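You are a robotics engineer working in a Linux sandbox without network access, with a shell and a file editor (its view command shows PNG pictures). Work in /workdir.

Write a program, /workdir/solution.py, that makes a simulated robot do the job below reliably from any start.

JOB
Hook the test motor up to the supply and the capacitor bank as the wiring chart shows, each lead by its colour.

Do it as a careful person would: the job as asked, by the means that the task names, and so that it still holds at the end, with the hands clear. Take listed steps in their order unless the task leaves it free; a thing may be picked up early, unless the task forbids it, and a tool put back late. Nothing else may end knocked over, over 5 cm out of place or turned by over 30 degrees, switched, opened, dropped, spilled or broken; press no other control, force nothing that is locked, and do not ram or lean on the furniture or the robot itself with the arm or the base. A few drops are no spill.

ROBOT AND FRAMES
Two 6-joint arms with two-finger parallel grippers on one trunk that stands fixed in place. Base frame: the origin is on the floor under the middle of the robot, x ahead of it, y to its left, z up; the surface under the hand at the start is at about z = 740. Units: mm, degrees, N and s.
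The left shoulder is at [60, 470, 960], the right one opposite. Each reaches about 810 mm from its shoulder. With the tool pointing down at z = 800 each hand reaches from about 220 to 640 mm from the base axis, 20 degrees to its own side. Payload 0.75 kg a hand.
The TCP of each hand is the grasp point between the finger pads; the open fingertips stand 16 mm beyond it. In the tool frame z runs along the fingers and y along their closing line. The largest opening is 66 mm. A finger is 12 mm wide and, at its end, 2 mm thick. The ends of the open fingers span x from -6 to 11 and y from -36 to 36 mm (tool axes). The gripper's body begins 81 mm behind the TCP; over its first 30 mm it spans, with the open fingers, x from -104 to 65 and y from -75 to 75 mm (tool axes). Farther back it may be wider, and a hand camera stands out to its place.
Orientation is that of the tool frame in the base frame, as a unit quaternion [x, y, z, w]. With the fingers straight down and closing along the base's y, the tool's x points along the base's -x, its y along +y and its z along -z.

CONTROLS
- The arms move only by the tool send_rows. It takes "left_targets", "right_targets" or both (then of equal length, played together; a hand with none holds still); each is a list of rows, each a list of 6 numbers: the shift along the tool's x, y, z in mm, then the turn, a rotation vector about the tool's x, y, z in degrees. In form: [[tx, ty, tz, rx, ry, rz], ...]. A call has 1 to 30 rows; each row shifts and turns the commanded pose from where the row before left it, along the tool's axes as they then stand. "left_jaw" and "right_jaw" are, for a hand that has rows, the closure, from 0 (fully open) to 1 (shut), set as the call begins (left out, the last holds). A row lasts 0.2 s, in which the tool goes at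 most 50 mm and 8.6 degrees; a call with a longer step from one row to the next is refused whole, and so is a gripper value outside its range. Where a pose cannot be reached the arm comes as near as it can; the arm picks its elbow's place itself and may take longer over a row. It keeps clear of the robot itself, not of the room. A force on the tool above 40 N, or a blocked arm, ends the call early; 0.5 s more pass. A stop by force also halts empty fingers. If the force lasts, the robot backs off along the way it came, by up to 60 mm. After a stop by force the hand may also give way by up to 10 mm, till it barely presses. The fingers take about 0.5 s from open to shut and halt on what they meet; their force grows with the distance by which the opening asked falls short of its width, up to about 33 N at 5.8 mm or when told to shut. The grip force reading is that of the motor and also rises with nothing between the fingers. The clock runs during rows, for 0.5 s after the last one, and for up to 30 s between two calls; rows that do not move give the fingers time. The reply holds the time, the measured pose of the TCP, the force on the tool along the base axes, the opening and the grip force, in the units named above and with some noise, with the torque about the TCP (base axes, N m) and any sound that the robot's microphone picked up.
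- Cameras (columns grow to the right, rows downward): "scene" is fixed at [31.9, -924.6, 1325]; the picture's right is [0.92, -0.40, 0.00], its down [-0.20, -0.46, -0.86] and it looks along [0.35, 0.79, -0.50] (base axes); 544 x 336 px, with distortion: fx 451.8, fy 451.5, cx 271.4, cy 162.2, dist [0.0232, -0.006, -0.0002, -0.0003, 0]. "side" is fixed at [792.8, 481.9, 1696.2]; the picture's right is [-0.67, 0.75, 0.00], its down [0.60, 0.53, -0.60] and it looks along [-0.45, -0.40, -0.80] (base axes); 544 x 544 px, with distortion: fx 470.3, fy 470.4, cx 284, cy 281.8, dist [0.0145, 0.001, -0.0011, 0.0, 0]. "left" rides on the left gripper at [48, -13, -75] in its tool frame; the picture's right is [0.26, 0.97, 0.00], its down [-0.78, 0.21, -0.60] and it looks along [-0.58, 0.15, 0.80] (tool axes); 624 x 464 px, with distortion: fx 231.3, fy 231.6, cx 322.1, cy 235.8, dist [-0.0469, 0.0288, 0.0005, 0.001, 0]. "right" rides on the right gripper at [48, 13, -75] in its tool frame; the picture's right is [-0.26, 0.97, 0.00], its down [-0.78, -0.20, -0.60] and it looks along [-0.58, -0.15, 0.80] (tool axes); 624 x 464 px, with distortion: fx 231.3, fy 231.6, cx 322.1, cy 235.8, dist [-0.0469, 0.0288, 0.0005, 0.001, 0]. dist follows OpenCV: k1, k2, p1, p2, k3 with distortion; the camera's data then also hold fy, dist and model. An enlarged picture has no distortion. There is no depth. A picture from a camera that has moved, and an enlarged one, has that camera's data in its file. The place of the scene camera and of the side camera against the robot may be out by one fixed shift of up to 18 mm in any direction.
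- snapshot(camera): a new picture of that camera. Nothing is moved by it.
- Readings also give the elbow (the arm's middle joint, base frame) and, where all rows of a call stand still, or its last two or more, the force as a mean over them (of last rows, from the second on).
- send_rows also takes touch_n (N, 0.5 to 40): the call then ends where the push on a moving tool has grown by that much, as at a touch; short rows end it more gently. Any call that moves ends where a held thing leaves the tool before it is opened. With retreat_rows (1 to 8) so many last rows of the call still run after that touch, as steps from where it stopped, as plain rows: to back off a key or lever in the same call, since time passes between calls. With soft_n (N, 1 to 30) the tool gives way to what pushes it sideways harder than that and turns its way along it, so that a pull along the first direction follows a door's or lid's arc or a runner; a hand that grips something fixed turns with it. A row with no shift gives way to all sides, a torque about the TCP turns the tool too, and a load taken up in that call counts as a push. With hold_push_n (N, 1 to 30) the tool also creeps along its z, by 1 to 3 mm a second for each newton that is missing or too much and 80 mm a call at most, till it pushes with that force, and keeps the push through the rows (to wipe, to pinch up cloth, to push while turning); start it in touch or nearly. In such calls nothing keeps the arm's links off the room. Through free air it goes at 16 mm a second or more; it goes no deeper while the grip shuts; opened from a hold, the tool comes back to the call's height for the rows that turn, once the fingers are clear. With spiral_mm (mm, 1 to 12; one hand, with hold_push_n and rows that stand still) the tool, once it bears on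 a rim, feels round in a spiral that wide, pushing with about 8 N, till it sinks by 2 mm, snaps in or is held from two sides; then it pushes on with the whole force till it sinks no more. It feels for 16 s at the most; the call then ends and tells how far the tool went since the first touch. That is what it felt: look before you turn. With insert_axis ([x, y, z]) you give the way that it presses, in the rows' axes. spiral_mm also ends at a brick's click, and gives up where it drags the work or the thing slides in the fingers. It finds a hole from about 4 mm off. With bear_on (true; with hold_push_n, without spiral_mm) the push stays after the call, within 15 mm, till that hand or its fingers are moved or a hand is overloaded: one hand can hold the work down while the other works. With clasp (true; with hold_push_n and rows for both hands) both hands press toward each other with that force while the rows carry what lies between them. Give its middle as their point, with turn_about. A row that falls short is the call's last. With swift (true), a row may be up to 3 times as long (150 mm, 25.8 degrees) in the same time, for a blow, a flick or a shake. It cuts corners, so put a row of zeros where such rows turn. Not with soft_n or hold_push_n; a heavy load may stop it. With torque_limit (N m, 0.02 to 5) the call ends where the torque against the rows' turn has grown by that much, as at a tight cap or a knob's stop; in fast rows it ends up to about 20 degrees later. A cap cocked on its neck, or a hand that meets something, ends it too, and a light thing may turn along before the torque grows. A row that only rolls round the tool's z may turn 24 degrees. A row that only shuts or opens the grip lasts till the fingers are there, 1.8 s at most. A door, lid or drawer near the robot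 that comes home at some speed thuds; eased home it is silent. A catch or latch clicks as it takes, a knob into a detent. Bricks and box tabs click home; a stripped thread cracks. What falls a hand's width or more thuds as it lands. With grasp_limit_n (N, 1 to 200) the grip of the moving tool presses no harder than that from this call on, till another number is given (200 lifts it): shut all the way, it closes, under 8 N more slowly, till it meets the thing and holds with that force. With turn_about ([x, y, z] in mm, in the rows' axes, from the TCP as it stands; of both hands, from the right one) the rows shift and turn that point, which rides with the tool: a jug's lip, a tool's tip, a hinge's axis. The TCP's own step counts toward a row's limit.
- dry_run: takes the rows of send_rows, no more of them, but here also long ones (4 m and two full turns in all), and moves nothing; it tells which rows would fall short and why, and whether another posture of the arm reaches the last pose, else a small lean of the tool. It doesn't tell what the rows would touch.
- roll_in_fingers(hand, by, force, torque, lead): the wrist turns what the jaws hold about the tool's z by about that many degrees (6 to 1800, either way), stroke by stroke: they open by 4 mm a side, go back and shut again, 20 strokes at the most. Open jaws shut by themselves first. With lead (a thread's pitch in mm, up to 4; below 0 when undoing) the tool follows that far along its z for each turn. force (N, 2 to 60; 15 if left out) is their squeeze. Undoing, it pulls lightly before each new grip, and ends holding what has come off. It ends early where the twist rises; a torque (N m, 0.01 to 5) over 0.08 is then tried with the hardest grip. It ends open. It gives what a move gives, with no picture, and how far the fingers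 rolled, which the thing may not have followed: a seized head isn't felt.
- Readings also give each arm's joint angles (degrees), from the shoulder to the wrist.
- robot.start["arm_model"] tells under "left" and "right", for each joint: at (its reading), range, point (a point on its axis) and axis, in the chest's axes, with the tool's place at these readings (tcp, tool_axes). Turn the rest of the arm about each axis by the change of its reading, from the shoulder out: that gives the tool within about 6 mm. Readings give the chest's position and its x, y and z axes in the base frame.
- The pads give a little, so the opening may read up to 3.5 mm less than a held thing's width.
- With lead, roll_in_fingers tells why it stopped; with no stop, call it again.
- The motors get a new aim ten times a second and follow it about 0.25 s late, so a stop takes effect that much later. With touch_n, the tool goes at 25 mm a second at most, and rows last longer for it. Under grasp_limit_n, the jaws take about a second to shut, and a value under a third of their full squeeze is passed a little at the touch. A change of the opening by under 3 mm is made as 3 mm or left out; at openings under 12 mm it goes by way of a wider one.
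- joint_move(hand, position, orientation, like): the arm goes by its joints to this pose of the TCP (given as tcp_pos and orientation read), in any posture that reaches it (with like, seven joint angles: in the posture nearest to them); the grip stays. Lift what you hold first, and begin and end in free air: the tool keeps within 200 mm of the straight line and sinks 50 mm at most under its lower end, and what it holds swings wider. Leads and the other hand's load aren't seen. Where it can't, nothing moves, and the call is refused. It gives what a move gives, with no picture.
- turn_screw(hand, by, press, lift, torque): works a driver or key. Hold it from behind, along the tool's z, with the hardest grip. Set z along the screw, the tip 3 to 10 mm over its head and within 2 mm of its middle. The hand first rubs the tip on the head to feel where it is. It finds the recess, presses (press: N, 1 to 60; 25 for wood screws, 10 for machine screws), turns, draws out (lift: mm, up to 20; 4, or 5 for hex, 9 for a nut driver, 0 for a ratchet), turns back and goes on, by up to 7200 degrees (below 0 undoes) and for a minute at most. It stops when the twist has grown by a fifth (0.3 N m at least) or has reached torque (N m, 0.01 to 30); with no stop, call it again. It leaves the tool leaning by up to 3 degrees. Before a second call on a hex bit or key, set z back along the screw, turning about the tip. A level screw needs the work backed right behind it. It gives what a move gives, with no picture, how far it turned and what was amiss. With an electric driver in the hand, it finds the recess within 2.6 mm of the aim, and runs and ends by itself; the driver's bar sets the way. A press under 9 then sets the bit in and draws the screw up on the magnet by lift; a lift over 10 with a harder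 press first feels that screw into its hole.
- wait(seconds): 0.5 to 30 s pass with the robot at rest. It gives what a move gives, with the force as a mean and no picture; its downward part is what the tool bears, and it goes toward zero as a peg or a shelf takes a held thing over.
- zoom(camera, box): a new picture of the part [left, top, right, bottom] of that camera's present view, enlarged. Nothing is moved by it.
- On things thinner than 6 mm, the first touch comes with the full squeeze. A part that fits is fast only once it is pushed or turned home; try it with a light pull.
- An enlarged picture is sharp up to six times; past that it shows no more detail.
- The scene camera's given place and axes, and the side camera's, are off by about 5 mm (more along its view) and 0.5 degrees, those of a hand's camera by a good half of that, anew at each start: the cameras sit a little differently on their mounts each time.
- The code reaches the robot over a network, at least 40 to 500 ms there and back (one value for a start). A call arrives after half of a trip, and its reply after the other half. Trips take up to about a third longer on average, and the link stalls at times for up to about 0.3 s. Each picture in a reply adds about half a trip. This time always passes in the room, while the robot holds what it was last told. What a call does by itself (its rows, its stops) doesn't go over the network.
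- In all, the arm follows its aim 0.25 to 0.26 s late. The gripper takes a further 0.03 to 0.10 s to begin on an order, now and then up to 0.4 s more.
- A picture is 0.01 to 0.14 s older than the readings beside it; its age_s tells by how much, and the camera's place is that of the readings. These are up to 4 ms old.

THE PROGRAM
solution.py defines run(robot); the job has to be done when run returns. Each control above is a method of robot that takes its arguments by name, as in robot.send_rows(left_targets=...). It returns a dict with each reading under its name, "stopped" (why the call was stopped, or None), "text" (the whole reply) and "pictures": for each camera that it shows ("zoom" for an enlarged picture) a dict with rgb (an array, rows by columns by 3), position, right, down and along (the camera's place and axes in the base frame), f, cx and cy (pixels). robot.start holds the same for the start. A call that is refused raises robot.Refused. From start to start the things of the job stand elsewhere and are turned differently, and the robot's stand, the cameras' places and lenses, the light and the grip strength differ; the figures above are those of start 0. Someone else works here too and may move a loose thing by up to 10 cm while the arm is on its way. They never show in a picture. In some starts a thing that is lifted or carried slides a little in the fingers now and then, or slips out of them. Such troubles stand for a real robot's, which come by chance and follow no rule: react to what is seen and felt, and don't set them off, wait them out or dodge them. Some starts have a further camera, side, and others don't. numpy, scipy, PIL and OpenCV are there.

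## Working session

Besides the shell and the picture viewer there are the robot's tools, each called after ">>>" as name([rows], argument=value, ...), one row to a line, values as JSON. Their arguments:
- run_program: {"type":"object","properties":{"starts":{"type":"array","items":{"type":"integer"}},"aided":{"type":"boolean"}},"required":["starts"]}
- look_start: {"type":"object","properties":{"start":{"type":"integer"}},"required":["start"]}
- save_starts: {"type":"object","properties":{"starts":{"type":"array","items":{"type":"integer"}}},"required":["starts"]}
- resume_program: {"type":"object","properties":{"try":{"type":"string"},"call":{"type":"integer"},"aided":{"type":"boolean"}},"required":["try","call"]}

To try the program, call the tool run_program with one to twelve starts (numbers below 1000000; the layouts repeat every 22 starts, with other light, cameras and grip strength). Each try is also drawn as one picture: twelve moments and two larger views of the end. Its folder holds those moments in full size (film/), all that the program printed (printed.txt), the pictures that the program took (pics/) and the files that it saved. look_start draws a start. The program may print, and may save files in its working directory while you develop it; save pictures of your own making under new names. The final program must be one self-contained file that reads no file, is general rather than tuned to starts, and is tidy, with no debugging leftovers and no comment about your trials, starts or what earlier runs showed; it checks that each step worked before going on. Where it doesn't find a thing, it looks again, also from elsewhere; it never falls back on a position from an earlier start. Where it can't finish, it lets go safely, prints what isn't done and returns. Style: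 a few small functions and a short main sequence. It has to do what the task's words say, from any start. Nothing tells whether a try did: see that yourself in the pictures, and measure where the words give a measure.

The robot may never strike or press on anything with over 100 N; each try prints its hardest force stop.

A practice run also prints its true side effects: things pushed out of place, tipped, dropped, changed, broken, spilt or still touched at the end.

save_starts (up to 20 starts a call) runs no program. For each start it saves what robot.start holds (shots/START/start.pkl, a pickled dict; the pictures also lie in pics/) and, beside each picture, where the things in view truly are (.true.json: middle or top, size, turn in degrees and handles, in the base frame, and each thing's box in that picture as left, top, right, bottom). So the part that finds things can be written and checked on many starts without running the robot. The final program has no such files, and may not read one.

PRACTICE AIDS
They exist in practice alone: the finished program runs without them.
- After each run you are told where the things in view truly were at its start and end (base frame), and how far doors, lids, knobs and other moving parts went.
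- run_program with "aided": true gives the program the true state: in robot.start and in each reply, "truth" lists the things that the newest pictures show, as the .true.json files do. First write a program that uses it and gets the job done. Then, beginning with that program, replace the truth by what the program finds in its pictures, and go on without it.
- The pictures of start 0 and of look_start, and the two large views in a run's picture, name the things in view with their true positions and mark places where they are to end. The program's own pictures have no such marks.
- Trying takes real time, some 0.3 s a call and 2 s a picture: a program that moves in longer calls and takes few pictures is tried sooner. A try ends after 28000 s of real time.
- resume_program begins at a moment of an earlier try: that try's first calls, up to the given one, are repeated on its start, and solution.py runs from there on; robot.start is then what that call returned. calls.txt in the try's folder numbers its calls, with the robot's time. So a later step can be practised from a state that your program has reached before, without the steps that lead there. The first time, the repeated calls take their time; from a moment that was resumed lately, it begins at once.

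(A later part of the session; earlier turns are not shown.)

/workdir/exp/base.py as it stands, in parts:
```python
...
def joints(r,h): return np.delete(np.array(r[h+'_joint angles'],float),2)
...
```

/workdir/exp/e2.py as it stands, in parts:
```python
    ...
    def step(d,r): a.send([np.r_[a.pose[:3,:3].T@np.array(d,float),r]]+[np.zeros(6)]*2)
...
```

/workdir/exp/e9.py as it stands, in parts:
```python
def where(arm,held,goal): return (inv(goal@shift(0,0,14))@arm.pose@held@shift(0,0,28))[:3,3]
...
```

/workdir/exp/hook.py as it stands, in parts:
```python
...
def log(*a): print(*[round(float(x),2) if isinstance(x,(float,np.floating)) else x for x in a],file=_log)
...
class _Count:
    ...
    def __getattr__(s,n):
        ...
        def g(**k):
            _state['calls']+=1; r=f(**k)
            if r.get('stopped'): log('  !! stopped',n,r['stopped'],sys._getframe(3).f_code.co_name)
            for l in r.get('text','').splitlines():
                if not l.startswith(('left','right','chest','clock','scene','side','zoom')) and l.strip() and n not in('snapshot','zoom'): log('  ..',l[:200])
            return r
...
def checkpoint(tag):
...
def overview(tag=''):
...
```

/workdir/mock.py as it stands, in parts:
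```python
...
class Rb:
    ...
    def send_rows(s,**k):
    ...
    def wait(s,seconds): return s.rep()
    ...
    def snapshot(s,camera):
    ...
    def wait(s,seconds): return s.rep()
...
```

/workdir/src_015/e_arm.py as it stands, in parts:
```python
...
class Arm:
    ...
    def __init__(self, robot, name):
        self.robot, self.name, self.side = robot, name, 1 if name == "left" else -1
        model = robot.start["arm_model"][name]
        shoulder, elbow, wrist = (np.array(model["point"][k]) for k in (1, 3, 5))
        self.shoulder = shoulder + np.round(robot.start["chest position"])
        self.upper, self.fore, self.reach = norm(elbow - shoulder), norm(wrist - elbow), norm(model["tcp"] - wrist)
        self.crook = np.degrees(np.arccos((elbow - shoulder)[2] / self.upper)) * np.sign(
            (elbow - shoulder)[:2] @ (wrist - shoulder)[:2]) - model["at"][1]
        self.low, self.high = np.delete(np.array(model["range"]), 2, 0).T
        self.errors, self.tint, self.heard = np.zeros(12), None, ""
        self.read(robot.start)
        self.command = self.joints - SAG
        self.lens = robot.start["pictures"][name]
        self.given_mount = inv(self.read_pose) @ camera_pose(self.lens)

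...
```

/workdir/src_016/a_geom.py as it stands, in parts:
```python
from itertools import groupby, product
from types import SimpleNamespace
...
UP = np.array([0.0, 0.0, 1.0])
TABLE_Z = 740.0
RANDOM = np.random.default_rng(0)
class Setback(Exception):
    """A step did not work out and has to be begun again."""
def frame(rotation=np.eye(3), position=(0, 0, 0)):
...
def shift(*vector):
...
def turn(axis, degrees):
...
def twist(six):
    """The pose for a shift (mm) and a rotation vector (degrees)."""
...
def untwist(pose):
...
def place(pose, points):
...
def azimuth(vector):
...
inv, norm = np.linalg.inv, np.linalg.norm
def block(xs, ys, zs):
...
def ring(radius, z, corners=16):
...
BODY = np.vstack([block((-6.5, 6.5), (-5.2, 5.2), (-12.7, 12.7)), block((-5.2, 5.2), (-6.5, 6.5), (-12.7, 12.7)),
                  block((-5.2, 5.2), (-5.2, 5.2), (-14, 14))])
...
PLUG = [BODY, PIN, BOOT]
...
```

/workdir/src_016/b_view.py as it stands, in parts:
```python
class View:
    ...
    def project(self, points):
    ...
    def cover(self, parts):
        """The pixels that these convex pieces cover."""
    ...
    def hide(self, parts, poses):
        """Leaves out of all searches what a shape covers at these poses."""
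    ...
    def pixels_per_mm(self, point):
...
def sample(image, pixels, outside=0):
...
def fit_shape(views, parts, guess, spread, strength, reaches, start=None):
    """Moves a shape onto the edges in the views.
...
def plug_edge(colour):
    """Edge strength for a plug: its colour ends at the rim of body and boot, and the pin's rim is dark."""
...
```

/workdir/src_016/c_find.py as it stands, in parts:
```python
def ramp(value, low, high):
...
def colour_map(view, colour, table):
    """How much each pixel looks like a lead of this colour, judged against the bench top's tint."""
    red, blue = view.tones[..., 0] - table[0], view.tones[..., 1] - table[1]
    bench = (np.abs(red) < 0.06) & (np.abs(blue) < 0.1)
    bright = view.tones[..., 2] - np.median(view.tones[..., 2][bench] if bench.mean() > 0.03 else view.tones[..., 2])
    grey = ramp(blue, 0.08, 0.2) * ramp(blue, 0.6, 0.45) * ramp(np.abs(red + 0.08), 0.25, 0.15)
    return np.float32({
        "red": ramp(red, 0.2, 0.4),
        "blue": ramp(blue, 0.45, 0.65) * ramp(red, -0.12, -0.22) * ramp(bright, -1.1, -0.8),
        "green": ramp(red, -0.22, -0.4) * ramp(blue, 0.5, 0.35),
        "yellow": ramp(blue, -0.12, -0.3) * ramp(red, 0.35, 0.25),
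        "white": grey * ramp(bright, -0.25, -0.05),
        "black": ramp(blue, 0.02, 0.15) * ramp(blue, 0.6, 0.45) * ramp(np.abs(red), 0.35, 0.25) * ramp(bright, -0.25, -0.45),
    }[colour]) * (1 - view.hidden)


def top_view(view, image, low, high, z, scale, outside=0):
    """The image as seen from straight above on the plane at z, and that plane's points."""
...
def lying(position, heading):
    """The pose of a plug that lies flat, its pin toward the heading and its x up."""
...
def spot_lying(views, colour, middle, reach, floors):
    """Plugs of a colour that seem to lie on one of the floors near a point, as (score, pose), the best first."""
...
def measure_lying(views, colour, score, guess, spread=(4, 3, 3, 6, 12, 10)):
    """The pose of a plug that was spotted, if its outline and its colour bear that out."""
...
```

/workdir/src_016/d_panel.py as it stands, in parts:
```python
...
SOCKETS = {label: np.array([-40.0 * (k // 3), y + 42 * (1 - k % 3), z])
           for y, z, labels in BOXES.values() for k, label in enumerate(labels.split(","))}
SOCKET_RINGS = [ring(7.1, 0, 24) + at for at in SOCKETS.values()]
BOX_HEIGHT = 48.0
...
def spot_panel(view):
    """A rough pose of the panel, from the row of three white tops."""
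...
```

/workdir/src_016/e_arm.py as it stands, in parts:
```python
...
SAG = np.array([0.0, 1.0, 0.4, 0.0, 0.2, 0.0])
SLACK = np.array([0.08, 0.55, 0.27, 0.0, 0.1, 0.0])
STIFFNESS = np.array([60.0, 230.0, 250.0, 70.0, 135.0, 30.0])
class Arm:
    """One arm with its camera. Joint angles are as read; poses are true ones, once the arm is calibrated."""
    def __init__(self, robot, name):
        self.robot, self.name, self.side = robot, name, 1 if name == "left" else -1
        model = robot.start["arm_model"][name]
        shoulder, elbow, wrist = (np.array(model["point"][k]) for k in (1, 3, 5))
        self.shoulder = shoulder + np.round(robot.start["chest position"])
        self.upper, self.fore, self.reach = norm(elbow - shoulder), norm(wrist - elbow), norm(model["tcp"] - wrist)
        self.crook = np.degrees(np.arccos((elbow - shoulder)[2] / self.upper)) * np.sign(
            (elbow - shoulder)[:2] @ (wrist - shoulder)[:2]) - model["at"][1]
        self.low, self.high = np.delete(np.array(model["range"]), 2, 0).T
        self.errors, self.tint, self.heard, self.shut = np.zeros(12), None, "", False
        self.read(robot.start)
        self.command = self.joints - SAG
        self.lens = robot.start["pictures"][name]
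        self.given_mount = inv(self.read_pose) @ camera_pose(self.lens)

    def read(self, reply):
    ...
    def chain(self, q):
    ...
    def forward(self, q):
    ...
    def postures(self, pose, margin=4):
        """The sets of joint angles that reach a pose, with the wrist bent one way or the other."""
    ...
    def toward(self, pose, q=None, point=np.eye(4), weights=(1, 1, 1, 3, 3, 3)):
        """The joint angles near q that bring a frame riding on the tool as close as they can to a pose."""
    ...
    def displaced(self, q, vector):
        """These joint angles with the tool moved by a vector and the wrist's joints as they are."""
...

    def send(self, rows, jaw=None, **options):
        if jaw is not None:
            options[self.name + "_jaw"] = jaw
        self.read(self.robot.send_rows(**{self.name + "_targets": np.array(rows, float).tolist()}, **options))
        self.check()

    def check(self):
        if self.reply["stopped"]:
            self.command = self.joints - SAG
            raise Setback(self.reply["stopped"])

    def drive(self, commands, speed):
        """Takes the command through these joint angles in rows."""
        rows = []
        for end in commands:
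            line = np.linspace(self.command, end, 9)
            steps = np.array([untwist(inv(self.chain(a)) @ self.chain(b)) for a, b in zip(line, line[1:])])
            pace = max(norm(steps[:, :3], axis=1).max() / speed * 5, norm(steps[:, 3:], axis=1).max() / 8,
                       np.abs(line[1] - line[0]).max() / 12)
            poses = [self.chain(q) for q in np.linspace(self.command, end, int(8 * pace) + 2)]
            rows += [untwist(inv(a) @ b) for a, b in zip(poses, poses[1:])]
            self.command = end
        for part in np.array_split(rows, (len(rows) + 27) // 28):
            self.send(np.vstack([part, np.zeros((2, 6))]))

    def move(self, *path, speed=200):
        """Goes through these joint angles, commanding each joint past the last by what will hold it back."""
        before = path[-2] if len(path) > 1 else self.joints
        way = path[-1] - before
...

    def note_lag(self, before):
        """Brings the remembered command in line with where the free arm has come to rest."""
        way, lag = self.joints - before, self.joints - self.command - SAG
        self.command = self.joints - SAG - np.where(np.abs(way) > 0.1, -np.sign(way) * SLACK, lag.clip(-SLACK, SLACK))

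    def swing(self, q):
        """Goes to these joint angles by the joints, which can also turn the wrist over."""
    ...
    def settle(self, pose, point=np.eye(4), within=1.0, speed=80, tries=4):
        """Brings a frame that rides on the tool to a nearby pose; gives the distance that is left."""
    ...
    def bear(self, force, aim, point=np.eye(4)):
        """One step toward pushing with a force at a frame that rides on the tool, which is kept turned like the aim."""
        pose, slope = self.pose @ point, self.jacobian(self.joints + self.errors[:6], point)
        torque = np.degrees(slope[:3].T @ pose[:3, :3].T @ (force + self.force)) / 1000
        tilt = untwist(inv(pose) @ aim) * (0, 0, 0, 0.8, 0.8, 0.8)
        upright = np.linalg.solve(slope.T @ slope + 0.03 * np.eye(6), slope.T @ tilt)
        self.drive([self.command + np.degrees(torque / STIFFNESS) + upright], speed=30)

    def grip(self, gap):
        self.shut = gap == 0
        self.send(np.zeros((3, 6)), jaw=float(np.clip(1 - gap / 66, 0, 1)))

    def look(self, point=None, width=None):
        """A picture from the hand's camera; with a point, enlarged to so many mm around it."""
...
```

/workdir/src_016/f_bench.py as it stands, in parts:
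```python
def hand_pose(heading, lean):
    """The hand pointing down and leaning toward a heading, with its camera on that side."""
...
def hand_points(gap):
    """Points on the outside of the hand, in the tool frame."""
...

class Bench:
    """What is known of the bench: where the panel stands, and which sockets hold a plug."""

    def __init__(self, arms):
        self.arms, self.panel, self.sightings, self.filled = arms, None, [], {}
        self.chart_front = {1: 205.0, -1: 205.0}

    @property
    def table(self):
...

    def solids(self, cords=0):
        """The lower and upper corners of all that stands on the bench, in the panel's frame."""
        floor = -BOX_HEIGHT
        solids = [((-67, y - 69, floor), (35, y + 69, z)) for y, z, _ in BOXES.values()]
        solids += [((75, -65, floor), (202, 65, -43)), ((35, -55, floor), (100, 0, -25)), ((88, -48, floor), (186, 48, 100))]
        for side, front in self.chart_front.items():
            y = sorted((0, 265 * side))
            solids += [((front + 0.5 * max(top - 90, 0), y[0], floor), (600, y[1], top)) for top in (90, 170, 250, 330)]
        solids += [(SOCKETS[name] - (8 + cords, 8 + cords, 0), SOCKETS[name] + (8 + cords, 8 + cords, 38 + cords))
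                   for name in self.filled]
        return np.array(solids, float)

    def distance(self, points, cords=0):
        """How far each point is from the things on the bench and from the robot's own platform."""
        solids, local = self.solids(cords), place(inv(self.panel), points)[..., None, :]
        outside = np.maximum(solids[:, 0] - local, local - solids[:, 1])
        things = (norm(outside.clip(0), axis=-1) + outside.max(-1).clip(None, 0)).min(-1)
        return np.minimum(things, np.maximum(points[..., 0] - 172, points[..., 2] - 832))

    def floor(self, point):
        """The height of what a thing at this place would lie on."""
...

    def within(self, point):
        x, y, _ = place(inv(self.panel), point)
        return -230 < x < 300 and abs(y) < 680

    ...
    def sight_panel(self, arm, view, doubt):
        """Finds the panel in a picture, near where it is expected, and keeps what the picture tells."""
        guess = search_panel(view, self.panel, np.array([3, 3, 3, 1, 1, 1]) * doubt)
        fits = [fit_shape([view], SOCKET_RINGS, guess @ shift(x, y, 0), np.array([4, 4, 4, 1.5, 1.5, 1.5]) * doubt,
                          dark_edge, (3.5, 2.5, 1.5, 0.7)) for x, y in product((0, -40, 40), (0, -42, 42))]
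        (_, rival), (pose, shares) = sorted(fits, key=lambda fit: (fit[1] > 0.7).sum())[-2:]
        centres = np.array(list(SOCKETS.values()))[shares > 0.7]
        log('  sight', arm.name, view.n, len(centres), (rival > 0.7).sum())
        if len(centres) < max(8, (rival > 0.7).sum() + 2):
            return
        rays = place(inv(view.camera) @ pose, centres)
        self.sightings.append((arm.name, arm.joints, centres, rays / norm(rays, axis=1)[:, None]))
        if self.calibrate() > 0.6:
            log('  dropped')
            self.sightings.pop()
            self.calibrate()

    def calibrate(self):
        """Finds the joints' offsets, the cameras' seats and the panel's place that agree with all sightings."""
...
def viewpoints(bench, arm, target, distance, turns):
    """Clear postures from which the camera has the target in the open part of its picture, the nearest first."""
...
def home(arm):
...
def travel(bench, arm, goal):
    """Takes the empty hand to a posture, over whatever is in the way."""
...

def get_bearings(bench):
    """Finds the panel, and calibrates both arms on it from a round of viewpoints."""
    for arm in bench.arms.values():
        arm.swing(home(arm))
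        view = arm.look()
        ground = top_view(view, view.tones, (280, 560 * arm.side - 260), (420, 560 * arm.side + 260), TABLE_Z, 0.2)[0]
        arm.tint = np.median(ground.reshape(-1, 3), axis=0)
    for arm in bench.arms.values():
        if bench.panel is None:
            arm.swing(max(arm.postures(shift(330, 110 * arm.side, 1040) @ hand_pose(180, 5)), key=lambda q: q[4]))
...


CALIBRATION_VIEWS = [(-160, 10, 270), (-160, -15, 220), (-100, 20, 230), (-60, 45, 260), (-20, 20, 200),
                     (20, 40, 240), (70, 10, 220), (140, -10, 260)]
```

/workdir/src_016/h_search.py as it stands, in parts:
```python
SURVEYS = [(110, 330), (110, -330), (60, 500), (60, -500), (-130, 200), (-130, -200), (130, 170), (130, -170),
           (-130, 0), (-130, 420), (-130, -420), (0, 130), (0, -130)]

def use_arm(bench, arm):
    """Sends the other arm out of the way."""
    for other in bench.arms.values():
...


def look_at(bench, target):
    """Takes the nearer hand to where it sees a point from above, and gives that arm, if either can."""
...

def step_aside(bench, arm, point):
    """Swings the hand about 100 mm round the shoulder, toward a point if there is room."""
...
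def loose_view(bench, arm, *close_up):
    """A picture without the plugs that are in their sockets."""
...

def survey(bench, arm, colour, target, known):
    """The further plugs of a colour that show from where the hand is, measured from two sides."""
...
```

```bash
cd /workdir; python3 - <<'E'
import re
def sub(f,a,b,n=1):
    s=open(f).read(); assert a in s,(f,a[:60]); open(f,'w').write(s.replace(a,b,n))
def between(f,a,b,new):
    s=open(f).read(); i=s.index(a); j=s.index(b,i) if b else len(s); open(f,'w').write(s[:i]+new+s[j:])
sub('src/a_geom.py','from itertools import groupby, product','from itertools import groupby, permutations, product')
f='src/e_arm.py'
sub(f,'''        self.errors, self.tint, self.heard, self.shut = np.zeros(12), None, "", False
''','''        self.errors, self.tint, self.heard = np.zeros(12), None, ""
        self.held, self.firm = None, False  # the pose of a plug in the tool frame, and whether it can be plugged in so
''')
between(f,'    def send(self, rows','    def note_lag','''    def check(self):
        if self.reply["stopped"]:
            self.command = self.joints
            raise Setback(self.reply["stopped"])

    def rows_to(self, end, speed):
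        """How many rows it takes to bring the command to these joint angles."""
        line = np.linspace(self.command, end, 9)
        steps = np.array([untwist(inv(self.chain(a)) @ self.chain(b)) for a, b in zip(line, line[1:])])
        return 1 + int(8 * max(norm(steps[:, :3], axis=1).max() / speed * 5, norm(steps[:, 3:], axis=1).max() / 8,
                               np.abs(line[1] - line[0]).max() / 12))

    def commands(self, path):
        """The commands for a path; in the last, each joint is told to go on by what will hold it back."""
        way = path[-1] - (path[-2] if len(path) > 1 else self.joints)
        last = np.where((np.abs(way) < 0.04) & (len(path) == 1), self.command, path[-1] - SAG + np.sign(way) * SLACK)
        return [q - SAG for q in path[:-1]] + [last]

    def move(self, *path, speed=200):
        move({self: path}, speed)

''')
sub(f,'self.drive([self.command + np.degrees(torque / STIFFNESS) + upright], speed=30)','drive({self: [self.command + np.degrees(torque / STIFFNESS) + upright]}, speed=30)')
sub(f,'''        self.shut = gap == 0
        self.send(np.zeros((3, 6)), jaw=float(np.clip(1 - gap / 66, 0, 1)))
''','''        self.held, self.firm = None, False
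        send({self: np.zeros((3, 6))}, **{self.name + "_jaw": 1 - gap / 66})
''')
open(f,'a').write('''

def send(rows, **options):
    """Plays rows on one arm or on both."""
    reply = next(iter(rows)).robot.send_rows(**{arm.name + "_targets": rows[arm].tolist() for arm in rows}, **options)
    for arm in rows:
        arm.read(reply)
        if reply["stopped"]:
            arm.command = arm.joints
    arm.check()


def drive(commands, speed):
    """Takes each arm's command through its joint angles, the arms keeping in step."""
    rows = {arm: [] for arm in commands}
    for ends in zip(*commands.values()):
        count = max(arm.rows_to(end, speed) for arm, end in zip(commands, ends))
        for arm, end in zip(commands, ends):
            poses = [arm.chain(q) for q in np.linspace(arm.command, end, count + 1)]
            rows[arm] += [untwist(inv(a) @ b) for a, b in zip(poses, poses[1:])]
            arm.command = end
    for parts in zip(*(np.array_split(steps, (len(steps) + 27) // 28) for steps in rows.values())):
        send({arm: np.vstack([part, np.zeros((2, 6))]) for arm, part in zip(rows, parts)})


def move(paths, speed):
    """Takes each arm through its postures in free air."""
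    before = {arm: path[-2] if len(path) > 1 else arm.joints for arm, path in paths.items()}
    drive({arm: arm.commands(path) for arm, path in paths.items()}, speed)
    for arm in paths:
        arm.note_lag(before[arm])
''')

f='src/c_find.py'
sub(f,'''        "white": grey * ramp(bright, -0.25, -0.05),
        "black": ramp(blue, 0.02, 0.15) * ramp(blue, 0.6, 0.45) * ramp(np.abs(red), 0.35, 0.25) * ramp(bright, -0.25, -0.45),
''','''        "white": grey * ramp(bright, -0.25, -0.05),
        "black": dim * ramp(bright, -0.25, -0.45),
        "colourless": dim,
''')
sub(f,'''    return np.float32({
''','''    dim = ramp(blue, 0.02, 0.15) * ramp(blue, 0.6, 0.45) * ramp(np.abs(red), 0.35, 0.25)
    return np.float32({
''')
open(f,'a').write('''

def spot_hanging(views, colour, guess, spread, rounds=6, count=1500):
    """The pose near the guess at which a plug on its cord best covers the colour, and its score."""
    spots = np.vstack([points for points, _ in HANGING_SPOTS])
    weights = np.concatenate([np.full(len(points), weight / len(points)) for points, weight in HANGING_SPOTS])
    maps = [cv2.GaussianBlur(view.likeness(colour), (0, 0), view.pixels_per_mm(guess[:3, 3])) for view in views]
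    spread, x = np.array(spread, float), RANDOM.normal(size=(4 * count, 5))
    for k in range(rounds):
        turns = guess[:3, :3] @ Rotation.from_rotvec(np.c_[x[:, 3:] * spread[3:], 0 * x[:, 0]], degrees=True).as_matrix()
        middles, score = place(guess, x[:, :3] * spread[:3]), -0.015 * (x ** 2).sum(1)
        for view, likeness in zip(views, maps):
            across = np.cross(turns[..., 2], middles - view.camera[:3, 3])
            axes = np.stack([turns[..., 2], across / norm(across, axis=1)[:, None]], 1)
            score += sample(likeness, view.project(middles[:, None] + spots @ axes)) @ weights / len(views)
        best = np.argsort(-score)[:max(count // 20 >> k, 10)]
        x = x[RANDOM.choice(best, count)] + RANDOM.normal(size=(count, 5)) * 0.5 * 0.6 ** k * RANDOM.random((count, 1))
    return frame(turns[best[0]], middles[best[0]]), score[best[0]]


HANGING_SPOTS = [(np.array(list(product(along, across)), float), weight) for along, across, weight in (
    ((-12, -6, 0, 6, 12), (-5, 0, 5), 1.0), ((-22, -26, -32, -38), (0,), 0.5), ((-12, 0, 12), (-11.5, 11.5), -0.6),
    ((23, 27), (-5, 5), -0.3), ((-23, -32), (-7, 7), -0.3))]


def measure_hanging(views, colour, guess, doubt):
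    """The pose of a plug that hangs pin down within some doubt (mm) of a guess, and how well it shows."""
    tone = "colourless" if colour in ("black", "white") else colour
    rough, score = spot_hanging(views, tone, guess, (doubt, doubt, 0.6 * doubt, 8, 8))
    fits = [fit_shape(views, PLUG, rough @ turn("z", yaw), (3, 3, 3, 6, 6, 20), plug_edge(tone), (3, 1.8, 1, 0.5, 0.3))
            for yaw in (0, -30, 30)]
    pose, shares = max(fits, key=lambda fit: fit[1] @ (1, 0.2, 0.3))
    log('    hanging', [v.n for v in views], pose[:3, 3], untwist(inv(guess) @ pose), 'score', score, shares, [(round(untwist(inv(guess) @ p)[5]), round(s @ (1, .2, .3), 2)) for p, s in fits])
    return pose, score + shares @ (0.6, 0.15, 0.25)
''')

f='src/f_bench.py'
between(f,'def get_bearings','CALIBRATION_VIEWS = ','''def calibrate_arm(bench, arm):
    """Shows the panel to a hand's camera from a round of viewpoints; tells whether it was seen often enough."""
    seen = 0
    for heading, lean, distance in CALIBRATION_VIEWS:
        turns = [((heading + change) * arm.side, lean) for change in (0, -20, 20)]
        for q in viewpoints(bench, arm, place(bench.panel, (-20, 80 * arm.side, 0)), distance, turns)[:1]:
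            travel(bench, arm, q)
            seen += bench.sight_panel(arm, arm.look(), doubt=3 if seen < 3 else 1)
    travel(bench, arm, home(arm))
    return seen >= 4


def get_bearings(bench):
    """Finds the panel, and calibrates both arms on it."""
    for arm in bench.arms.values():
        arm.swing(home(arm))
        view = arm.look()
        ground = top_view(view, view.tones, (280, 560 * arm.side - 260), (420, 560 * arm.side + 260), TABLE_Z, 0.2)[0]
        arm.tint = np.median(ground.reshape(-1, 3), axis=0)
    for x, arm in product((330, 390), bench.arms.values()):
        arm.swing(max(arm.postures(shift(x, 110 * arm.side, 1100) @ hand_pose(180, -10)), key=lambda q: q[4]))
        bench.panel, bench.sightings = spot_panel(arm.look()), []
        log('panel', untwist(bench.panel))
        if calibrate_arm(bench, arm) and calibrate_arm(bench, bench.other(arm)):
            return
    raise Setback("the sockets are not in sight")


''')
sub(f,'''        if len(centres) < max(8, (rival > 0.7).sum() + 2):
            return
''','''        if len(centres) < max(8, (rival > 0.7).sum() + 2):
            return False
''')
sub(f,'''        if self.calibrate() > 0.6:
            log('  dropped')
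            self.sightings.pop()
            self.calibrate()
''','''        if self.calibrate() < 0.6:
            return True
        log('  dropped')
        self.sightings.pop()
        self.calibrate()
        return False
''')
sub(f,'and keeps what the picture tells."""','and learns from it; tells whether it could."""')
sub(f,'''    def solids(self''','''    def other(self, arm):
        return next(other for other in self.arms.values() if other is not arm)

    def solids(self''')
sub(f,'np.minimum(things, np.maximum(points[..., 0] - 172, points[..., 2] - 832))','np.minimum(things, platform_distance(points))')
sub(f,'class Bench:','''def platform_distance(points):
    return np.maximum(points[..., 0] - 172, points[..., 2] - 832)


class Bench:''')
E
cat > src/g_plan.py <<'E'


OPENING = 28
# Lean of the hand toward the cord, turn about the vertical, lean to the side and turn about the fingers' length.
GRIPS = ([(lean, yaw, 0, 0) for lean in (35, 28) for yaw in (8, -8)] +
         list(product((35, 28, 15, 0, -20, -35), (0,), (0, 12, -12, 26, -26), (0, 180))))
CATCH = shift(0, 0, -3) @ turn("y", 40 - 90) @ shift(0, 0, -9)  # the hand's pose in the frame of a hanging plug
HANG = 459.0  # how far one plug of a lead hangs under the other


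def hand_on_plug(lean, yaw=0, roll=0, back=0):
    """The hand's pose in the frame of a lying plug, with the fingertips just down on what the plug lies on."""
    pose = (shift(0, 0, -3) @ turn("x", yaw) @ turn("z", roll) @ turn("y", lean - 90) @ turn("z", back)
            @ shift(0, 0, -11.5))
    tips = place(pose, block((-5.5, 5.5), (-OPENING / 2, OPENING / 2), (16.5,)))
    return shift(-6.5 - tips[:, 0].min(), 0, 0) @ pose


def levelled(plug):
    """A plug's pose without its roll, and without a slope that is too slight to matter."""
    slope = np.degrees(np.arcsin(plug[2, 2]))
    return lying(plug[:3, 3], azimuth(plug[:, 2])) @ turn("y", slope if abs(slope) > 12 else 0)


def seated(bench, socket, yaw=0.0):
    """A plug's pose in a socket; at no yaw its x is toward the robot."""
    return bench.panel @ shift(SOCKETS[socket]) @ turn("z", yaw) @ turn("y", 180) @ shift(0, 0, -14)


def ease(bench, arm, q, gap):
    """How comfortable a posture is: 0 at best, and less the nearer it is to a thing or to a limit of the arm."""
    room = bench.room(arm.forward(q), gap)
    limits = min((q - arm.low).min(), (arm.high - q).min(), abs(q[4]) - 3, q[2] - arm.crook - 12)
    return -np.inf if room < 0 else min(room - 12, 0) + min(limits - 15, 0)


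def plugging_way(bench, arm, socket, held, like=None):
    """The best way to have a plug in a socket, as (ease, posture, yaw), with the wrist bent as in a posture."""
    best = (-np.inf, None, None)
    for yaw in range(-70, 71, 10):
        hand = seated(bench, socket, yaw) @ inv(held)
        sinking = platform_distance(place(shift(-40 * UP) @ hand, hand_points(12))).min()  # a push aims that much lower
        for q in arm.postures(hand):
            if (like is None or q[4] * like[4] > 0) and any(p[4] * q[4] > 0 for p in arm.postures(shift(25 * UP) @ hand)):
                score = ease(bench, arm, q, 24) - abs(yaw) / 16 + min(sinking - 12, 0)
                best = max(best, (score, q, yaw), key=lambda way: way[0])
    return best


def untwisted(q):
    """Whether a raised plug can be turned pin down from this posture with its cord passing on the inner side."""
    return q[3] + q[5] < -40


def taking_ways(bench, plug):
    """Ways to take a lying plug; best are those in which it can be plugged in without a change of grip."""
    ways = []
    for arm, grip in product(bench.arms.values(), GRIPS):
        for q in arm.postures(plug @ hand_on_plug(*grip)):
            firm = grip[0] >= 28 and grip[3] == 0 and untwisted(q)
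            score = ease(bench, arm, q, OPENING) - (abs(grip[1]) + abs(grip[2])) / 3
            score += (grip[0] - 35) / 2 if firm else -18 - abs(grip[0] - 15) / 8
            ways.append(SimpleNamespace(score=score, arm=arm, plug=plug, grip=grip, posture=q, firm=firm))
    return [way for way in ways if way.score > -np.inf]


def meeting_place(bench, giver):
    """Where the lower plug of a raised lead is to hang: over the bare strip in front of the boxes."""
    return np.array([place(bench.panel, (-125, 0, 0))[0], 50 * giver.side, bench.table + 178])


def raised_posture(bench, arm):
    """The posture in which the held plug stands pin up, with the other end of its lead at the meeting place."""
    top = shift(meeting_place(bench, arm) + HANG * UP)
    found = [(np.abs(q - arm.joints).max() + 5 * tilt + 300 * (arm.firm and not untwisted(q)), q)
             for heading, tilt in product((180, 90 * arm.side), (0, 20, 40, 60))
             for q in arm.postures(top @ turn("z", heading) @ turn("y", tilt) @ inv(arm.held)) if q[4] * arm.joints[4] > 0]
    if not found:
        raise Setback("the lead cannot be raised")
    return min(found, key=lambda item: item[0])[1]


def straight_path(arm, goal, bulge=0.0):
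    """Postures that turn the wrist evenly on a straight way to a goal, or on one that bows out to the arm's side."""
    a, b = arm.pose[:3, 3], arm.forward(goal)[:3, 3]
    path = []
    for share in np.linspace(0, 1, 7)[1:-1]:
        q, aside = arm.joints + share * (goal - arm.joints), (0, bulge * arm.side * np.sin(np.pi * share), 0)
        path.append(arm.displaced(q, a + share * (b - a) + aside - arm.forward(q)[:3, 3]))
    return path + [goal]


def wiring_order(bench, chart):
    """The colours in an order that leaves the hands most room: the rear row of sockets before the front row."""
    def comfort(order):
        before, scores = dict(bench.filled), []
        for colour in order:
            for arm, socket in share_out(bench, chart[colour]).items():
                scores.append(plugging_way(bench, arm, socket, inv(hand_on_plug(37)))[0])
                bench.filled[socket] = 0
        bench.filled = before
        return -sum(score ** 2 for score in scores)

    rows = [[colour for colour in chart if (SOCKETS[chart[colour][1]][0] < 0) == front] for front in (False, True)]
    return [colour for row in rows for colour in max(permutations(row), key=comfort)]


def share_out(bench, sockets):
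    """Which arm serves which socket of a lead, the motor's first."""
    outer, inner = sockets
    arm = bench.arms["left" if SOCKETS[outer][1] > 0 else "right"]
    return {bench.other(arm): inner, arm: outer}
E
python3 - <<'E'
def sub(f,a,b,n=1):
    s=open(f).read(); assert a in s,(f,a[:60]); open(f,'w').write(s.replace(a,b,n))
def between(f,a,b,new):
    s=open(f).read(); i=s.index(a); j=s.index(b,i) if b else len(s); open(f,'w').write(s[:i]+new+s[j:])
f='src/h_search.py'
between(f,'def use_arm','def look_at','''def send_home(bench, arm):
    if np.abs(arm.joints - home(arm)).max() > 5:
        travel(bench, arm, home(arm))


''')
sub(f,'use_arm(bench, arm)\n            travel','send_home(bench, bench.other(arm))\n            travel')
between(f,'def survey(',None,'''def crowding(view, colour, plug):
    """How much of the ground on which the fingers will come down beside a plug is taken by other leads."""
    ground = view.cover([place(plug, block((0,), (-20, 20), (-18, 22)))]) * (1 - view.cover([place(plug, 1.3 * BODY)]))
    others = np.max([view.likeness(other) for other in CHART if other != colour], axis=0)
    return (others * ground).sum() / (ground.sum() + 1)


def survey(bench, arm, colour, target):
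    """The loose plugs of a colour that show from where the hand is, each with how crowded it lies."""
    plugs, sightings, floors = [], [], bench.table + np.arange(0, 73, 8)
    view = loose_view(bench, arm)
    spots = [pose[:3, 3] for _, pose in spot_lying([view], colour, target, 280, floors[:1]) if bench.within(pose[:3, 3])]
    for spot in spots[:5]:
        view = loose_view(bench, arm, spot, 110)
        if len(sightings) < 3 and spot_lying([view], colour, spot, 45, floors[:1]):
            sightings.append((spot, view))
    if sightings:
        step_aside(bench, arm, sightings[0][0])
    for spot, first in sightings:
        raised = spot + (first.camera[:3, 3] - spot) * 0.08
        views = [first, loose_view(bench, arm, raised, 130)]
        for score, guess in spot_lying(views, colour, raised, 65, floors)[:6]:
            if all(norm((guess - plug)[:2, 3]) > 16 for plug, _ in plugs):
                plug = measure_lying(views, colour, score, guess)
                if plug is not None and bench.within(plug[:3, 3]) and bench.floor(plug[:3, 3]) < plug[2, 3] + 4:
                    plugs.append((plug, crowding(first, colour, plug)))
    log(' plugs', [(place(inv(bench.panel), p[:3, 3]).round(), round(azimuth(p[:, 2])), round(np.degrees(np.arcsin(p[2, 2]))), round(c, 2)) for p, c in plugs])
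    return plugs


def find_lead(bench, colour, near, whim):
    """Looks round the bench, beginning at a point, for a way to take a lead; whim varies the choice."""
    targets = [place(bench.panel, (x, y, -BOX_HEIGHT)) for x, y in SURVEYS]
    targets = [near] + [target for target in targets[:2] if norm(target - near) > 80] + targets[2:]
    ways = []
    for k, target in enumerate(targets):
        arm = look_at(bench, target)
        plugs = [] if arm is None else survey(bench, arm, colour, target)
        for plug, _ in plugs:
            bench.note_free(plug[:3, 3])
        for plug, crowded in plugs:
            ways += [(way.score - 80 * crowded, way) for way in taking_ways(bench, levelled(plug))]
        if ways and max(score for score, _ in ways) > -40 - 5 * k:
            break
    if not ways:
        raise Setback("no plug is in sight and within reach")
    return max(ways, key=lambda item: item[0] + whim * RANDOM.normal())[1]
''')
f='src/f_bench.py'
sub(f,'    def within(self','''    def note_free(self, point):
        """Takes the chart's stand to begin only behind a point at which a plug lies."""
        x, y, _ = place(inv(self.panel), point)
        if abs(y) < 290:
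            self.chart_front[np.sign(y)] = max(self.chart_front[np.sign(y)], x + 45)

    def within(self''')
E
cat > src/i_act.py <<'E'


def touch_down(arm, pose):
    """Lowers the hand to a pose, and on till the fingertips rest lightly on what is under them."""
    for depth in (1.5, 4, 6):
        goal = arm.toward(shift(-depth * UP) @ pose)
        drive({arm: arm.commands([goal])}, speed=30)
        if arm.pose[2, 3] > pose[2, 3] - depth + 1.5:
            break
    log('  down', untwist(inv(pose) @ arm.pose), (arm.pose - pose)[2, 3], arm.force)
    drive({arm: [arm.joints - SAG + np.sign(goal - arm.joints) * SLACK]}, speed=30)


def close_on(arm, grip):
    """Shuts the fingers; tells whether they have a plug by two of its faces, and nothing else."""
    arm.grip(0)
    log('  gap', arm.gap)
    if not 10.5 < arm.gap < 13.5:
        return False
    arm.held = inv(grip)
    return True


def measure_held(arm, colour):
    """Sees where the plug is between the fingers; tells whether it showed well."""
    if not 10 < arm.gap < 14:
        raise Setback(f"the plug has slipped, the fingers are {arm.gap} mm apart")
    view = arm.look(place(arm.pose @ arm.held, (0, 0, 4)), 64)
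    if colour != "black":
        view.hidden[:] = 0
    guess = view.hand @ arm.held
    fits = [fit_shape([view], PLUG, guess, (2.5, 1.5, 4, 1.5, 7, 1.5), plug_edge(colour), (3, 1.5, 0.8, 0.5),
                      guess @ shift(x, 0, z)) for x, z in product((0, -4, 4), (0, -5, 5))]
    pose, shares = max(fits, key=lambda fit: fit[1] @ (1, 0.4, 0.5))
    change = untwist(inv(guess) @ pose)
    log('  held', view.n, change, shares, arm.gap)
    if shares @ (1, 0.4, 0.5) < 0.7:
        return False
    arm.held = arm.held @ twist(change * (1 if np.abs(change / (2, 1, 1, 3, 5, 3)).max() > 1 else 0.6))
    return True


def let_go(arm, gap=25):
    """Opens the fingers a little and draws them back along their length."""
    arm.grip(gap)
    arm.move(*(arm.toward(arm.pose @ shift(0, 0, -way)) for way in (20, 45, 70)), speed=80)


def pick(bench, colour, way):
    """Takes a lying plug, looking again on the way down, and lifts it a little."""
    arm, plug, grip = way.arm, way.plug, hand_on_plug(*way.grip)
    send_home(bench, bench.other(arm))
    arm.grip(OPENING)
    travel(bench, arm, arm.toward(shift(45 * UP) @ plug @ grip, way.posture))
    for width, height in ((90, 14), (64, 6)):
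        views = [loose_view(bench, arm, plug[:3, 3], width)]
        spots = spot_lying(views, colour, plug[:3, 3], 40, [plug[2, 3] - 6.5])
        spots = [s for s in spots if norm((s[1] - plug)[:3, 3]) < 12 and s[1][:3, 2] @ plug[:3, 2] > 0.7]
        score, middle = (spots[0][0], spots[0][1][:3, 3]) if spots else (0.7, plug[:3, 3])
        seen = measure_lying(views, colour, score, frame(plug[:3, :3], middle), (1.5, 3, 3, 6, 4, 8))
        log('  hover', views[0].n, None if seen is None else untwist(inv(way.plug) @ seen))
        if seen is None:
            raise Setback("the plug is not where it was")
        plug = levelled(seen)
        arm.settle(shift(height * UP) @ plug @ grip, within=height / 4)
    touch_down(arm, plug @ grip)
    for _ in range(2):
        if close_on(arm, hand_on_plug(way.grip[0], back=way.grip[3])):
            arm.move(arm.displaced(arm.joints, 45 * UP), speed=80)
            arm.firm = way.firm and measure_held(arm, colour)
            return
        arm.grip(OPENING)
        arm.move(arm.displaced(arm.joints, 4.5 * UP), speed=30)
    raise Setback("the fingers did not close on the plug alone")


def lift_clear(bench, arm):
    """Lifts a lead by its plug till it hangs free, circling once so that it sheds any lead that lay on it."""
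    top = raised_posture(bench, arm)
    spot = np.r_[arm.pose[:2, 3] - (50, 0), bench.table + HANG + 65]
    circle = [arm.displaced(top, spot + point - arm.forward(top)[:3, 3]) for point in [0, *ring(60, 0, 8) * (-1, 1, 1), 0]]
    arm.move(*straight_path(arm, circle[0]), speed=130)
    side_view('lifted')
    arm.move(*circle[1:], arm.displaced(circle[0], 110 * UP), speed=200)
    side_view('circled')


def looking_pose(plug, back, aside, up):
    """A pose from which a hand sees a hanging plug against the bench."""
    return plug @ shift(back, aside, -up) @ turn("y", 10) @ CATCH


def catch(bench, arm, colour, plug):
    """Takes a plug that hangs about at a pose."""
    views = []
    for doubt, width, offset in ((18, 170, (45, 0, 75)), (7, 100, (32, 14, 55)), (4, 80, (26, -14, 45))):
        arm.settle(looking_pose(plug, *offset), within=5, tries=2)
        views = views[-1:] + [arm.look(plug[:3, 3], width)]
        plug, quality = measure_hanging(views, colour, plug, doubt)
    if quality < 1.3:
        raise Setback("the hanging plug is not in sight")
    arm.move(arm.toward(plug @ CATCH @ shift(0, 0, -18)), speed=80)
    log('  catch', arm.settle(plug @ CATCH, within=1.2, speed=50, tries=3), arm.joints)
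    if not close_on(arm, CATCH):
        let_go(arm, 36)
        raise Setback("the fingers did not close on the hanging plug")
    arm.firm = True


def hand_over(bench, colour, giver, socket):
    """Raises a lead by the plug that one hand holds, and has the other take the lower plug afresh."""
    taker = bench.other(giver)
    hanging = shift(meeting_place(bench, giver)) @ turn("z", -90 * taker.side) @ turn("y", 180)
    waiting = taker.postures(looking_pose(hanging, 45, 0, 75))
    if taker.held is None:
        if giver.pose[2, 3] < bench.table + HANG:
            lift_clear(bench, giver)
        taker.grip(36)
        travel(bench, taker, max(waiting, key=lambda q: plugging_way(bench, taker, socket, inv(CATCH), q)[0]
                                 - np.abs(q - taker.joints).max() / 100))
        giver.move(*straight_path(giver, raised_posture(bench, giver)), speed=150)
    else:
        waiting = max(waiting, key=lambda q: q[4] * taker.joints[4])
        move({giver: straight_path(giver, raised_posture(bench, giver), 120), taker: straight_path(taker, waiting, 120)}, 150)
        let_go(taker, 36)
    giver.read(giver.robot.wait(seconds=4))
    if giver.gap < 2:
        raise Setback("the lead has slipped out of the fingers")
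    catch(bench, taker, colour, frame(hanging[:3, :3], (giver.pose @ giver.held)[:3, 3] - HANG * UP))


def can_plug(bench, arm, socket):
    return arm.firm and plugging_way(bench, arm, socket, arm.held, arm.joints)[0] > -35


def waiting_posture(bench, arm, socket, other_socket):
    """Where a hand keeps its plug while the other works at its socket: aside and behind, with the cord slack."""
    q = plugging_way(bench, arm, socket, arm.held, arm.joints)[1] if can_plug(bench, arm, socket) else arm.joints
    return arm.displaced(q, place(bench.panel, SOCKETS[other_socket] + (50, 280 * arm.side, 130)) - arm.forward(q)[:3, 3])


def carry_over(bench, arm, sockets):
    """Brings a held plug over its socket, so that the slack of its cord falls to the rear; gives its yaw."""
    other, socket = bench.other(arm), sockets[arm]
    score, q, yaw = plugging_way(bench, arm, socket, arm.held, arm.joints)
    log('  carry', socket, arm.joints, q, yaw, score)
    if other.held is None:
        hand = arm.forward(q)
        behind = shift(hand[:3, 3] + (45, 0, 110)) @ turn("y", 25) @ frame(hand[:3, :3])
        arm.move(*straight_path(arm, arm.toward(behind, q)), arm.displaced(q, 65 * UP), speed=120)
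    else:
        waiting = waiting_posture(bench, other, sockets[other], socket)
        move({arm: straight_path(arm, arm.displaced(q, 100 * UP)), other: straight_path(other, waiting)}, 150)
    return yaw


def sight_socket(bench, arm, socket, yaw):
    """A plug's pose in a socket as the hand's camera has it from close by."""
    view = loose_view(bench, arm)
    if arm.held is not None:
        view.hide(PLUG, [view.hand @ arm.held])
    panel, shares = fit_shape([view], SOCKET_RINGS, bench.panel, (2, 2, 2, 0.7, 0.7, 0.7), dark_edge, (2.5, 1.5, 0.7))
    goal = panel @ inv(bench.panel) @ seated(bench, socket, yaw)
    log('  aim', view.n, (goal - seated(bench, socket, yaw))[:3, 3], untwist(inv(bench.panel) @ panel)[3:], (shares > 0.6).sum(), shares[list(SOCKETS).index(socket)])
    return goal


def aim_at(bench, arm, colour, socket, yaw):
    """Brings the pin just over the mouth of its socket; gives the plug's pose when home."""
    goal, seen = seated(bench, socket, yaw), False
    for height in (24, 9):
        arm.settle(goal @ shift(0, 0, 14 - height), arm.held @ shift(0, 0, 28), within=height / 5, tries=3)
        seen |= measure_held(arm, colour)
        goal = sight_socket(bench, arm, socket, yaw)
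    if not seen:
        arm.firm = False
        raise Setback("the plug does not show between the fingers")
    arm.settle(goal @ shift(0, 0, 11), arm.held @ shift(0, 0, 28), within=1.5, speed=30, tries=2)
    return goal


def depth_in(arm, goal):
    """How far the pin is in its socket: 14 mm when the plug is home."""
    return 14 + (inv(goal) @ arm.pose @ arm.held)[2, 3]


def press_home(arm, goal):
    """Feels the pin into the socket and pushes straight down till it snaps in; tells whether it did."""
    arm.heard, point, aim = "", arm.held @ shift(0, 0, 22), arm.pose @ arm.held
    log('  over', untwist(inv(goal @ shift(0, 0, 14)) @ arm.pose @ arm.held @ shift(0, 0, 28)), arm.reply['clock'])
    try:
        send({arm: np.zeros((3, 6))}, hold_push_n=9, spiral_mm=8, insert_axis=(-arm.pose[2, :3]).tolist())
    except Setback:
        pass
    log('  felt', untwist(inv(goal @ shift(0, 0, 14)) @ arm.pose @ arm.held @ shift(0, 0, 28)), arm.force, arm.reply['clock'], arm.heard)
    for force in (14, 20, 25, 29, 32, 34, 35.5, 36.5):
        if "snap" in arm.heard or depth_in(arm, goal) < 4:
            break
        arm.bear(-force * UP, aim, point)
        log('  press', force, untwist(inv(goal @ shift(0, 0, 14)) @ arm.pose @ arm.held @ shift(0, 0, 28)), arm.force, arm.heard)
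    for force in (8, 2, 0):
        arm.bear(-force * UP, aim, point)
    log('  unload', untwist(inv(goal @ shift(0, 0, 14)) @ arm.pose @ arm.held @ shift(0, 0, 28)), arm.force)
    return "snap" in arm.heard


def plug_in(bench, arm, colour, sockets):
    """Seats the plug that an arm holds, and takes the hand away."""
    yaw = carry_over(bench, arm, sockets)
    for _ in range(3):
        if press_home(arm, aim_at(bench, arm, colour, sockets[arm], yaw)):
            bench.filled[sockets[arm]] = yaw
            log(' seated', sockets[arm])
            let_go(arm)
            send_home(bench, arm)
            return
        arm.move(arm.displaced(arm.joints, 20 * UP), speed=40)
    arm.firm = False
    raise Setback("the plug does not go in")


def unplug(bench, arm, socket):
    """Draws a plug out of its socket again."""
    del bench.filled[socket]
    _, q, yaw = plugging_way(bench, arm, socket, inv(CATCH))
    bench.filled[socket] = yaw
    arm.grip(26)
    travel(bench, arm, arm.toward(arm.forward(q) @ shift(0, 0, -60), q))
    plug = sight_socket(bench, arm, socket, yaw)
    for way in (22, 0):
        arm.settle(plug @ CATCH @ shift(0, 0, -way), within=1.5, speed=50, tries=3)
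    arm.grip(0)
    arm.held, arm.heard, aim = inv(CATCH), "", arm.pose @ inv(CATCH)
    for force in (8, 14, 18, 21, 24, 27, 30, 33, 36):
        if depth_in(arm, plug) > 0:
            arm.bear(force * UP, aim, arm.held)
            log('  pull', force, depth_in(arm, plug), arm.force, arm.gap, arm.heard)
    if depth_in(arm, plug) > 0 or arm.gap < 10:
        let_go(arm)
        raise Setback("the plug does not come out")
    del bench.filled[socket]
    arm.move(arm.displaced(arm.joints, 60 * UP), speed=80)
    arm.firm = arm.gap < 13.5
E
cat > src/j_main.py <<'E'


CHART = {"red": ("230 V", "U1"), "blue": ("N", "U2"), "white": ("TEMP", "TH"), "black": ("COM", "Z1"),
         "green": ("EARTH", "PE"), "yellow": ("20 uF", "Z2")}


def recover(bench):
    """After a setback: backs low hands off, and notes which hand has lost its plug."""
    for arm in bench.arms.values():
        try:
            if arm.pose[2, 3] < bench.table + 150:
                arm.move(arm.displaced(arm.joints, 30 * UP), speed=60)
        except Setback as setback:
            log(' setback in recovery', setback)
        arm.read(arm.robot.wait(seconds=0.5))
        if arm.gap < 2:
            arm.grip(OPENING)


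def advance(bench, colour, setbacks):
    """Takes the next step toward having both plugs of a lead in their sockets."""
    sockets = share_out(bench, CHART[colour])
    waiting = [arm for arm, socket in sockets.items() if socket not in bench.filled]
    holding = [arm for arm in waiting if arm.held is not None]
    ready = [arm for arm in holding if can_plug(bench, arm, sockets[arm])]
    if ready == waiting:
        plug_in(bench, ready[0], colour, sockets)
    elif len(waiting) == 1:
        other = bench.other(waiting[0])
        for arm in holding:
            arm.move(*straight_path(arm, waiting_posture(bench, arm, sockets[arm], sockets[other])), speed=120)
        if not holding:
            send_home(bench, waiting[0])
        unplug(bench, other, sockets[other])
    elif holding:
        giver = (ready or sorted(holding, key=lambda arm: arm.pose[2, 3]))[0]
        hand_over(bench, colour, giver, sockets[bench.other(giver)])
    else:
        side = np.sign(SOCKETS[CHART[colour][0]][1])
        way = find_lead(bench, colour, bench.last_seen.get(colour, place(bench.panel, (110, 330 * side, -BOX_HEIGHT))), 3 * setbacks)
        log(' plan', way.score, way.arm.name, way.grip, way.posture, way.firm)
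        bench.last_seen[colour] = way.plug[:3, 3]
        pick(bench, colour, way)


def connect(bench, colour):
    """Gets both plugs of a lead into their sockets, or gives up after some setbacks."""
    setbacks = 0
    for _ in range(24):
        if all(socket in bench.filled for socket in CHART[colour]) or setbacks >= GIVE_UP:
            break
        checkpoint(colour)
        try:
            advance(bench, colour, setbacks)
        except Setback as setback:
            log(' setback', setback)
            overview('setback')
            setbacks += 1
            recover(bench)
    overview(colour)
    for arm in bench.arms.values():
        if arm.held is not None:
            put_down(bench, arm)


def put_down(bench, arm):
    """Lays a held plug on the bench at the arm's own side."""
    spot = place(bench.panel, (-60, 290 * arm.side, 0))
    down = min(arm.postures(shift(*spot[:2], bench.table + 30) @ hand_pose(120 * -arm.side, 0)), key=lambda q: -q[4] * arm.joints[4])
    try:
        arm.move(*straight_path(arm, arm.displaced(down, 130 * UP)), down, speed=100)
    finally:
        let_go(arm, 40)


GIVE_UP = 4


def run(robot):
    bench = Bench({name: Arm(robot, name) for name in ("left", "right")})
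    try:
        get_bearings(bench)
        log(untwist(bench.panel), *[a.errors for a in bench.arms.values()])
        order = wiring_order(bench, CHART)
        log(order)
        for colour in order:
            connect(bench, colour)
        for arm in bench.arms.values():
            send_home(bench, arm)
    except Setback as setback:
        print("Stopped:", setback)
    for colour, sockets in CHART.items():
        for socket in sockets:
            if socket not in bench.filled:
                print(f"Not done: the {colour} lead is not plugged into {socket}.")
E
sed -i 's/self.chart_front = {1: 205.0, -1: 205.0}/self.chart_front, self.last_seen = {1: 205.0, -1: 205.0}, {}/' src/f_bench.py
cat >> exp/hook.py <<'E'
def side_view(tag):
    r=_state['robot']; cam='side' if 'side' in r.start.get('pictures',{}) or 'side' in _state.get('cams',()) else 'scene'
    os.makedirs('over',exist_ok=True); im=r.snapshot(camera=cam)['pictures'][cam]['rgb']; cv2.imwrite('over/%04d_%s.jpg'%(_state['calls'],tag),im[...,::-1])
E
sed -i "s/if not l.startswith(('left','right','chest','clock','scene','side','zoom'))/if not l.startswith(('left','right','chest','clock','scene','side','zoom','force stops','stopped','heard')) and 'stops so far' not in l/; s/log('  !! stopped',n,r\['stopped'\],/log('  !! stopped',n,r['stopped'].split('):')[-1][:60],/" exp/hook.py
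grep -n "black" src/*.py | cut -c1-170
```

```text
src/b_view.py:144:    if colour == "black":
src/c_find.py:20:        "black": dim * ramp(bright, -0.25, -0.45),
src/c_find.py:88:    own, dark = (np.mean([filled_with(view, name, pose) for view in views]) for name in (colour, "black"))
src/c_find.py:119:    tone = "colourless" if colour in ("black", "white") else colour
src/i_act.py:29:    if colour != "black":
src/j_main.py:3:CHART = {"red": ("230 V", "U1"), "blue": ("N", "U2"), "white": ("TEMP", "TH"), "black": ("COM", "Z1"),
```

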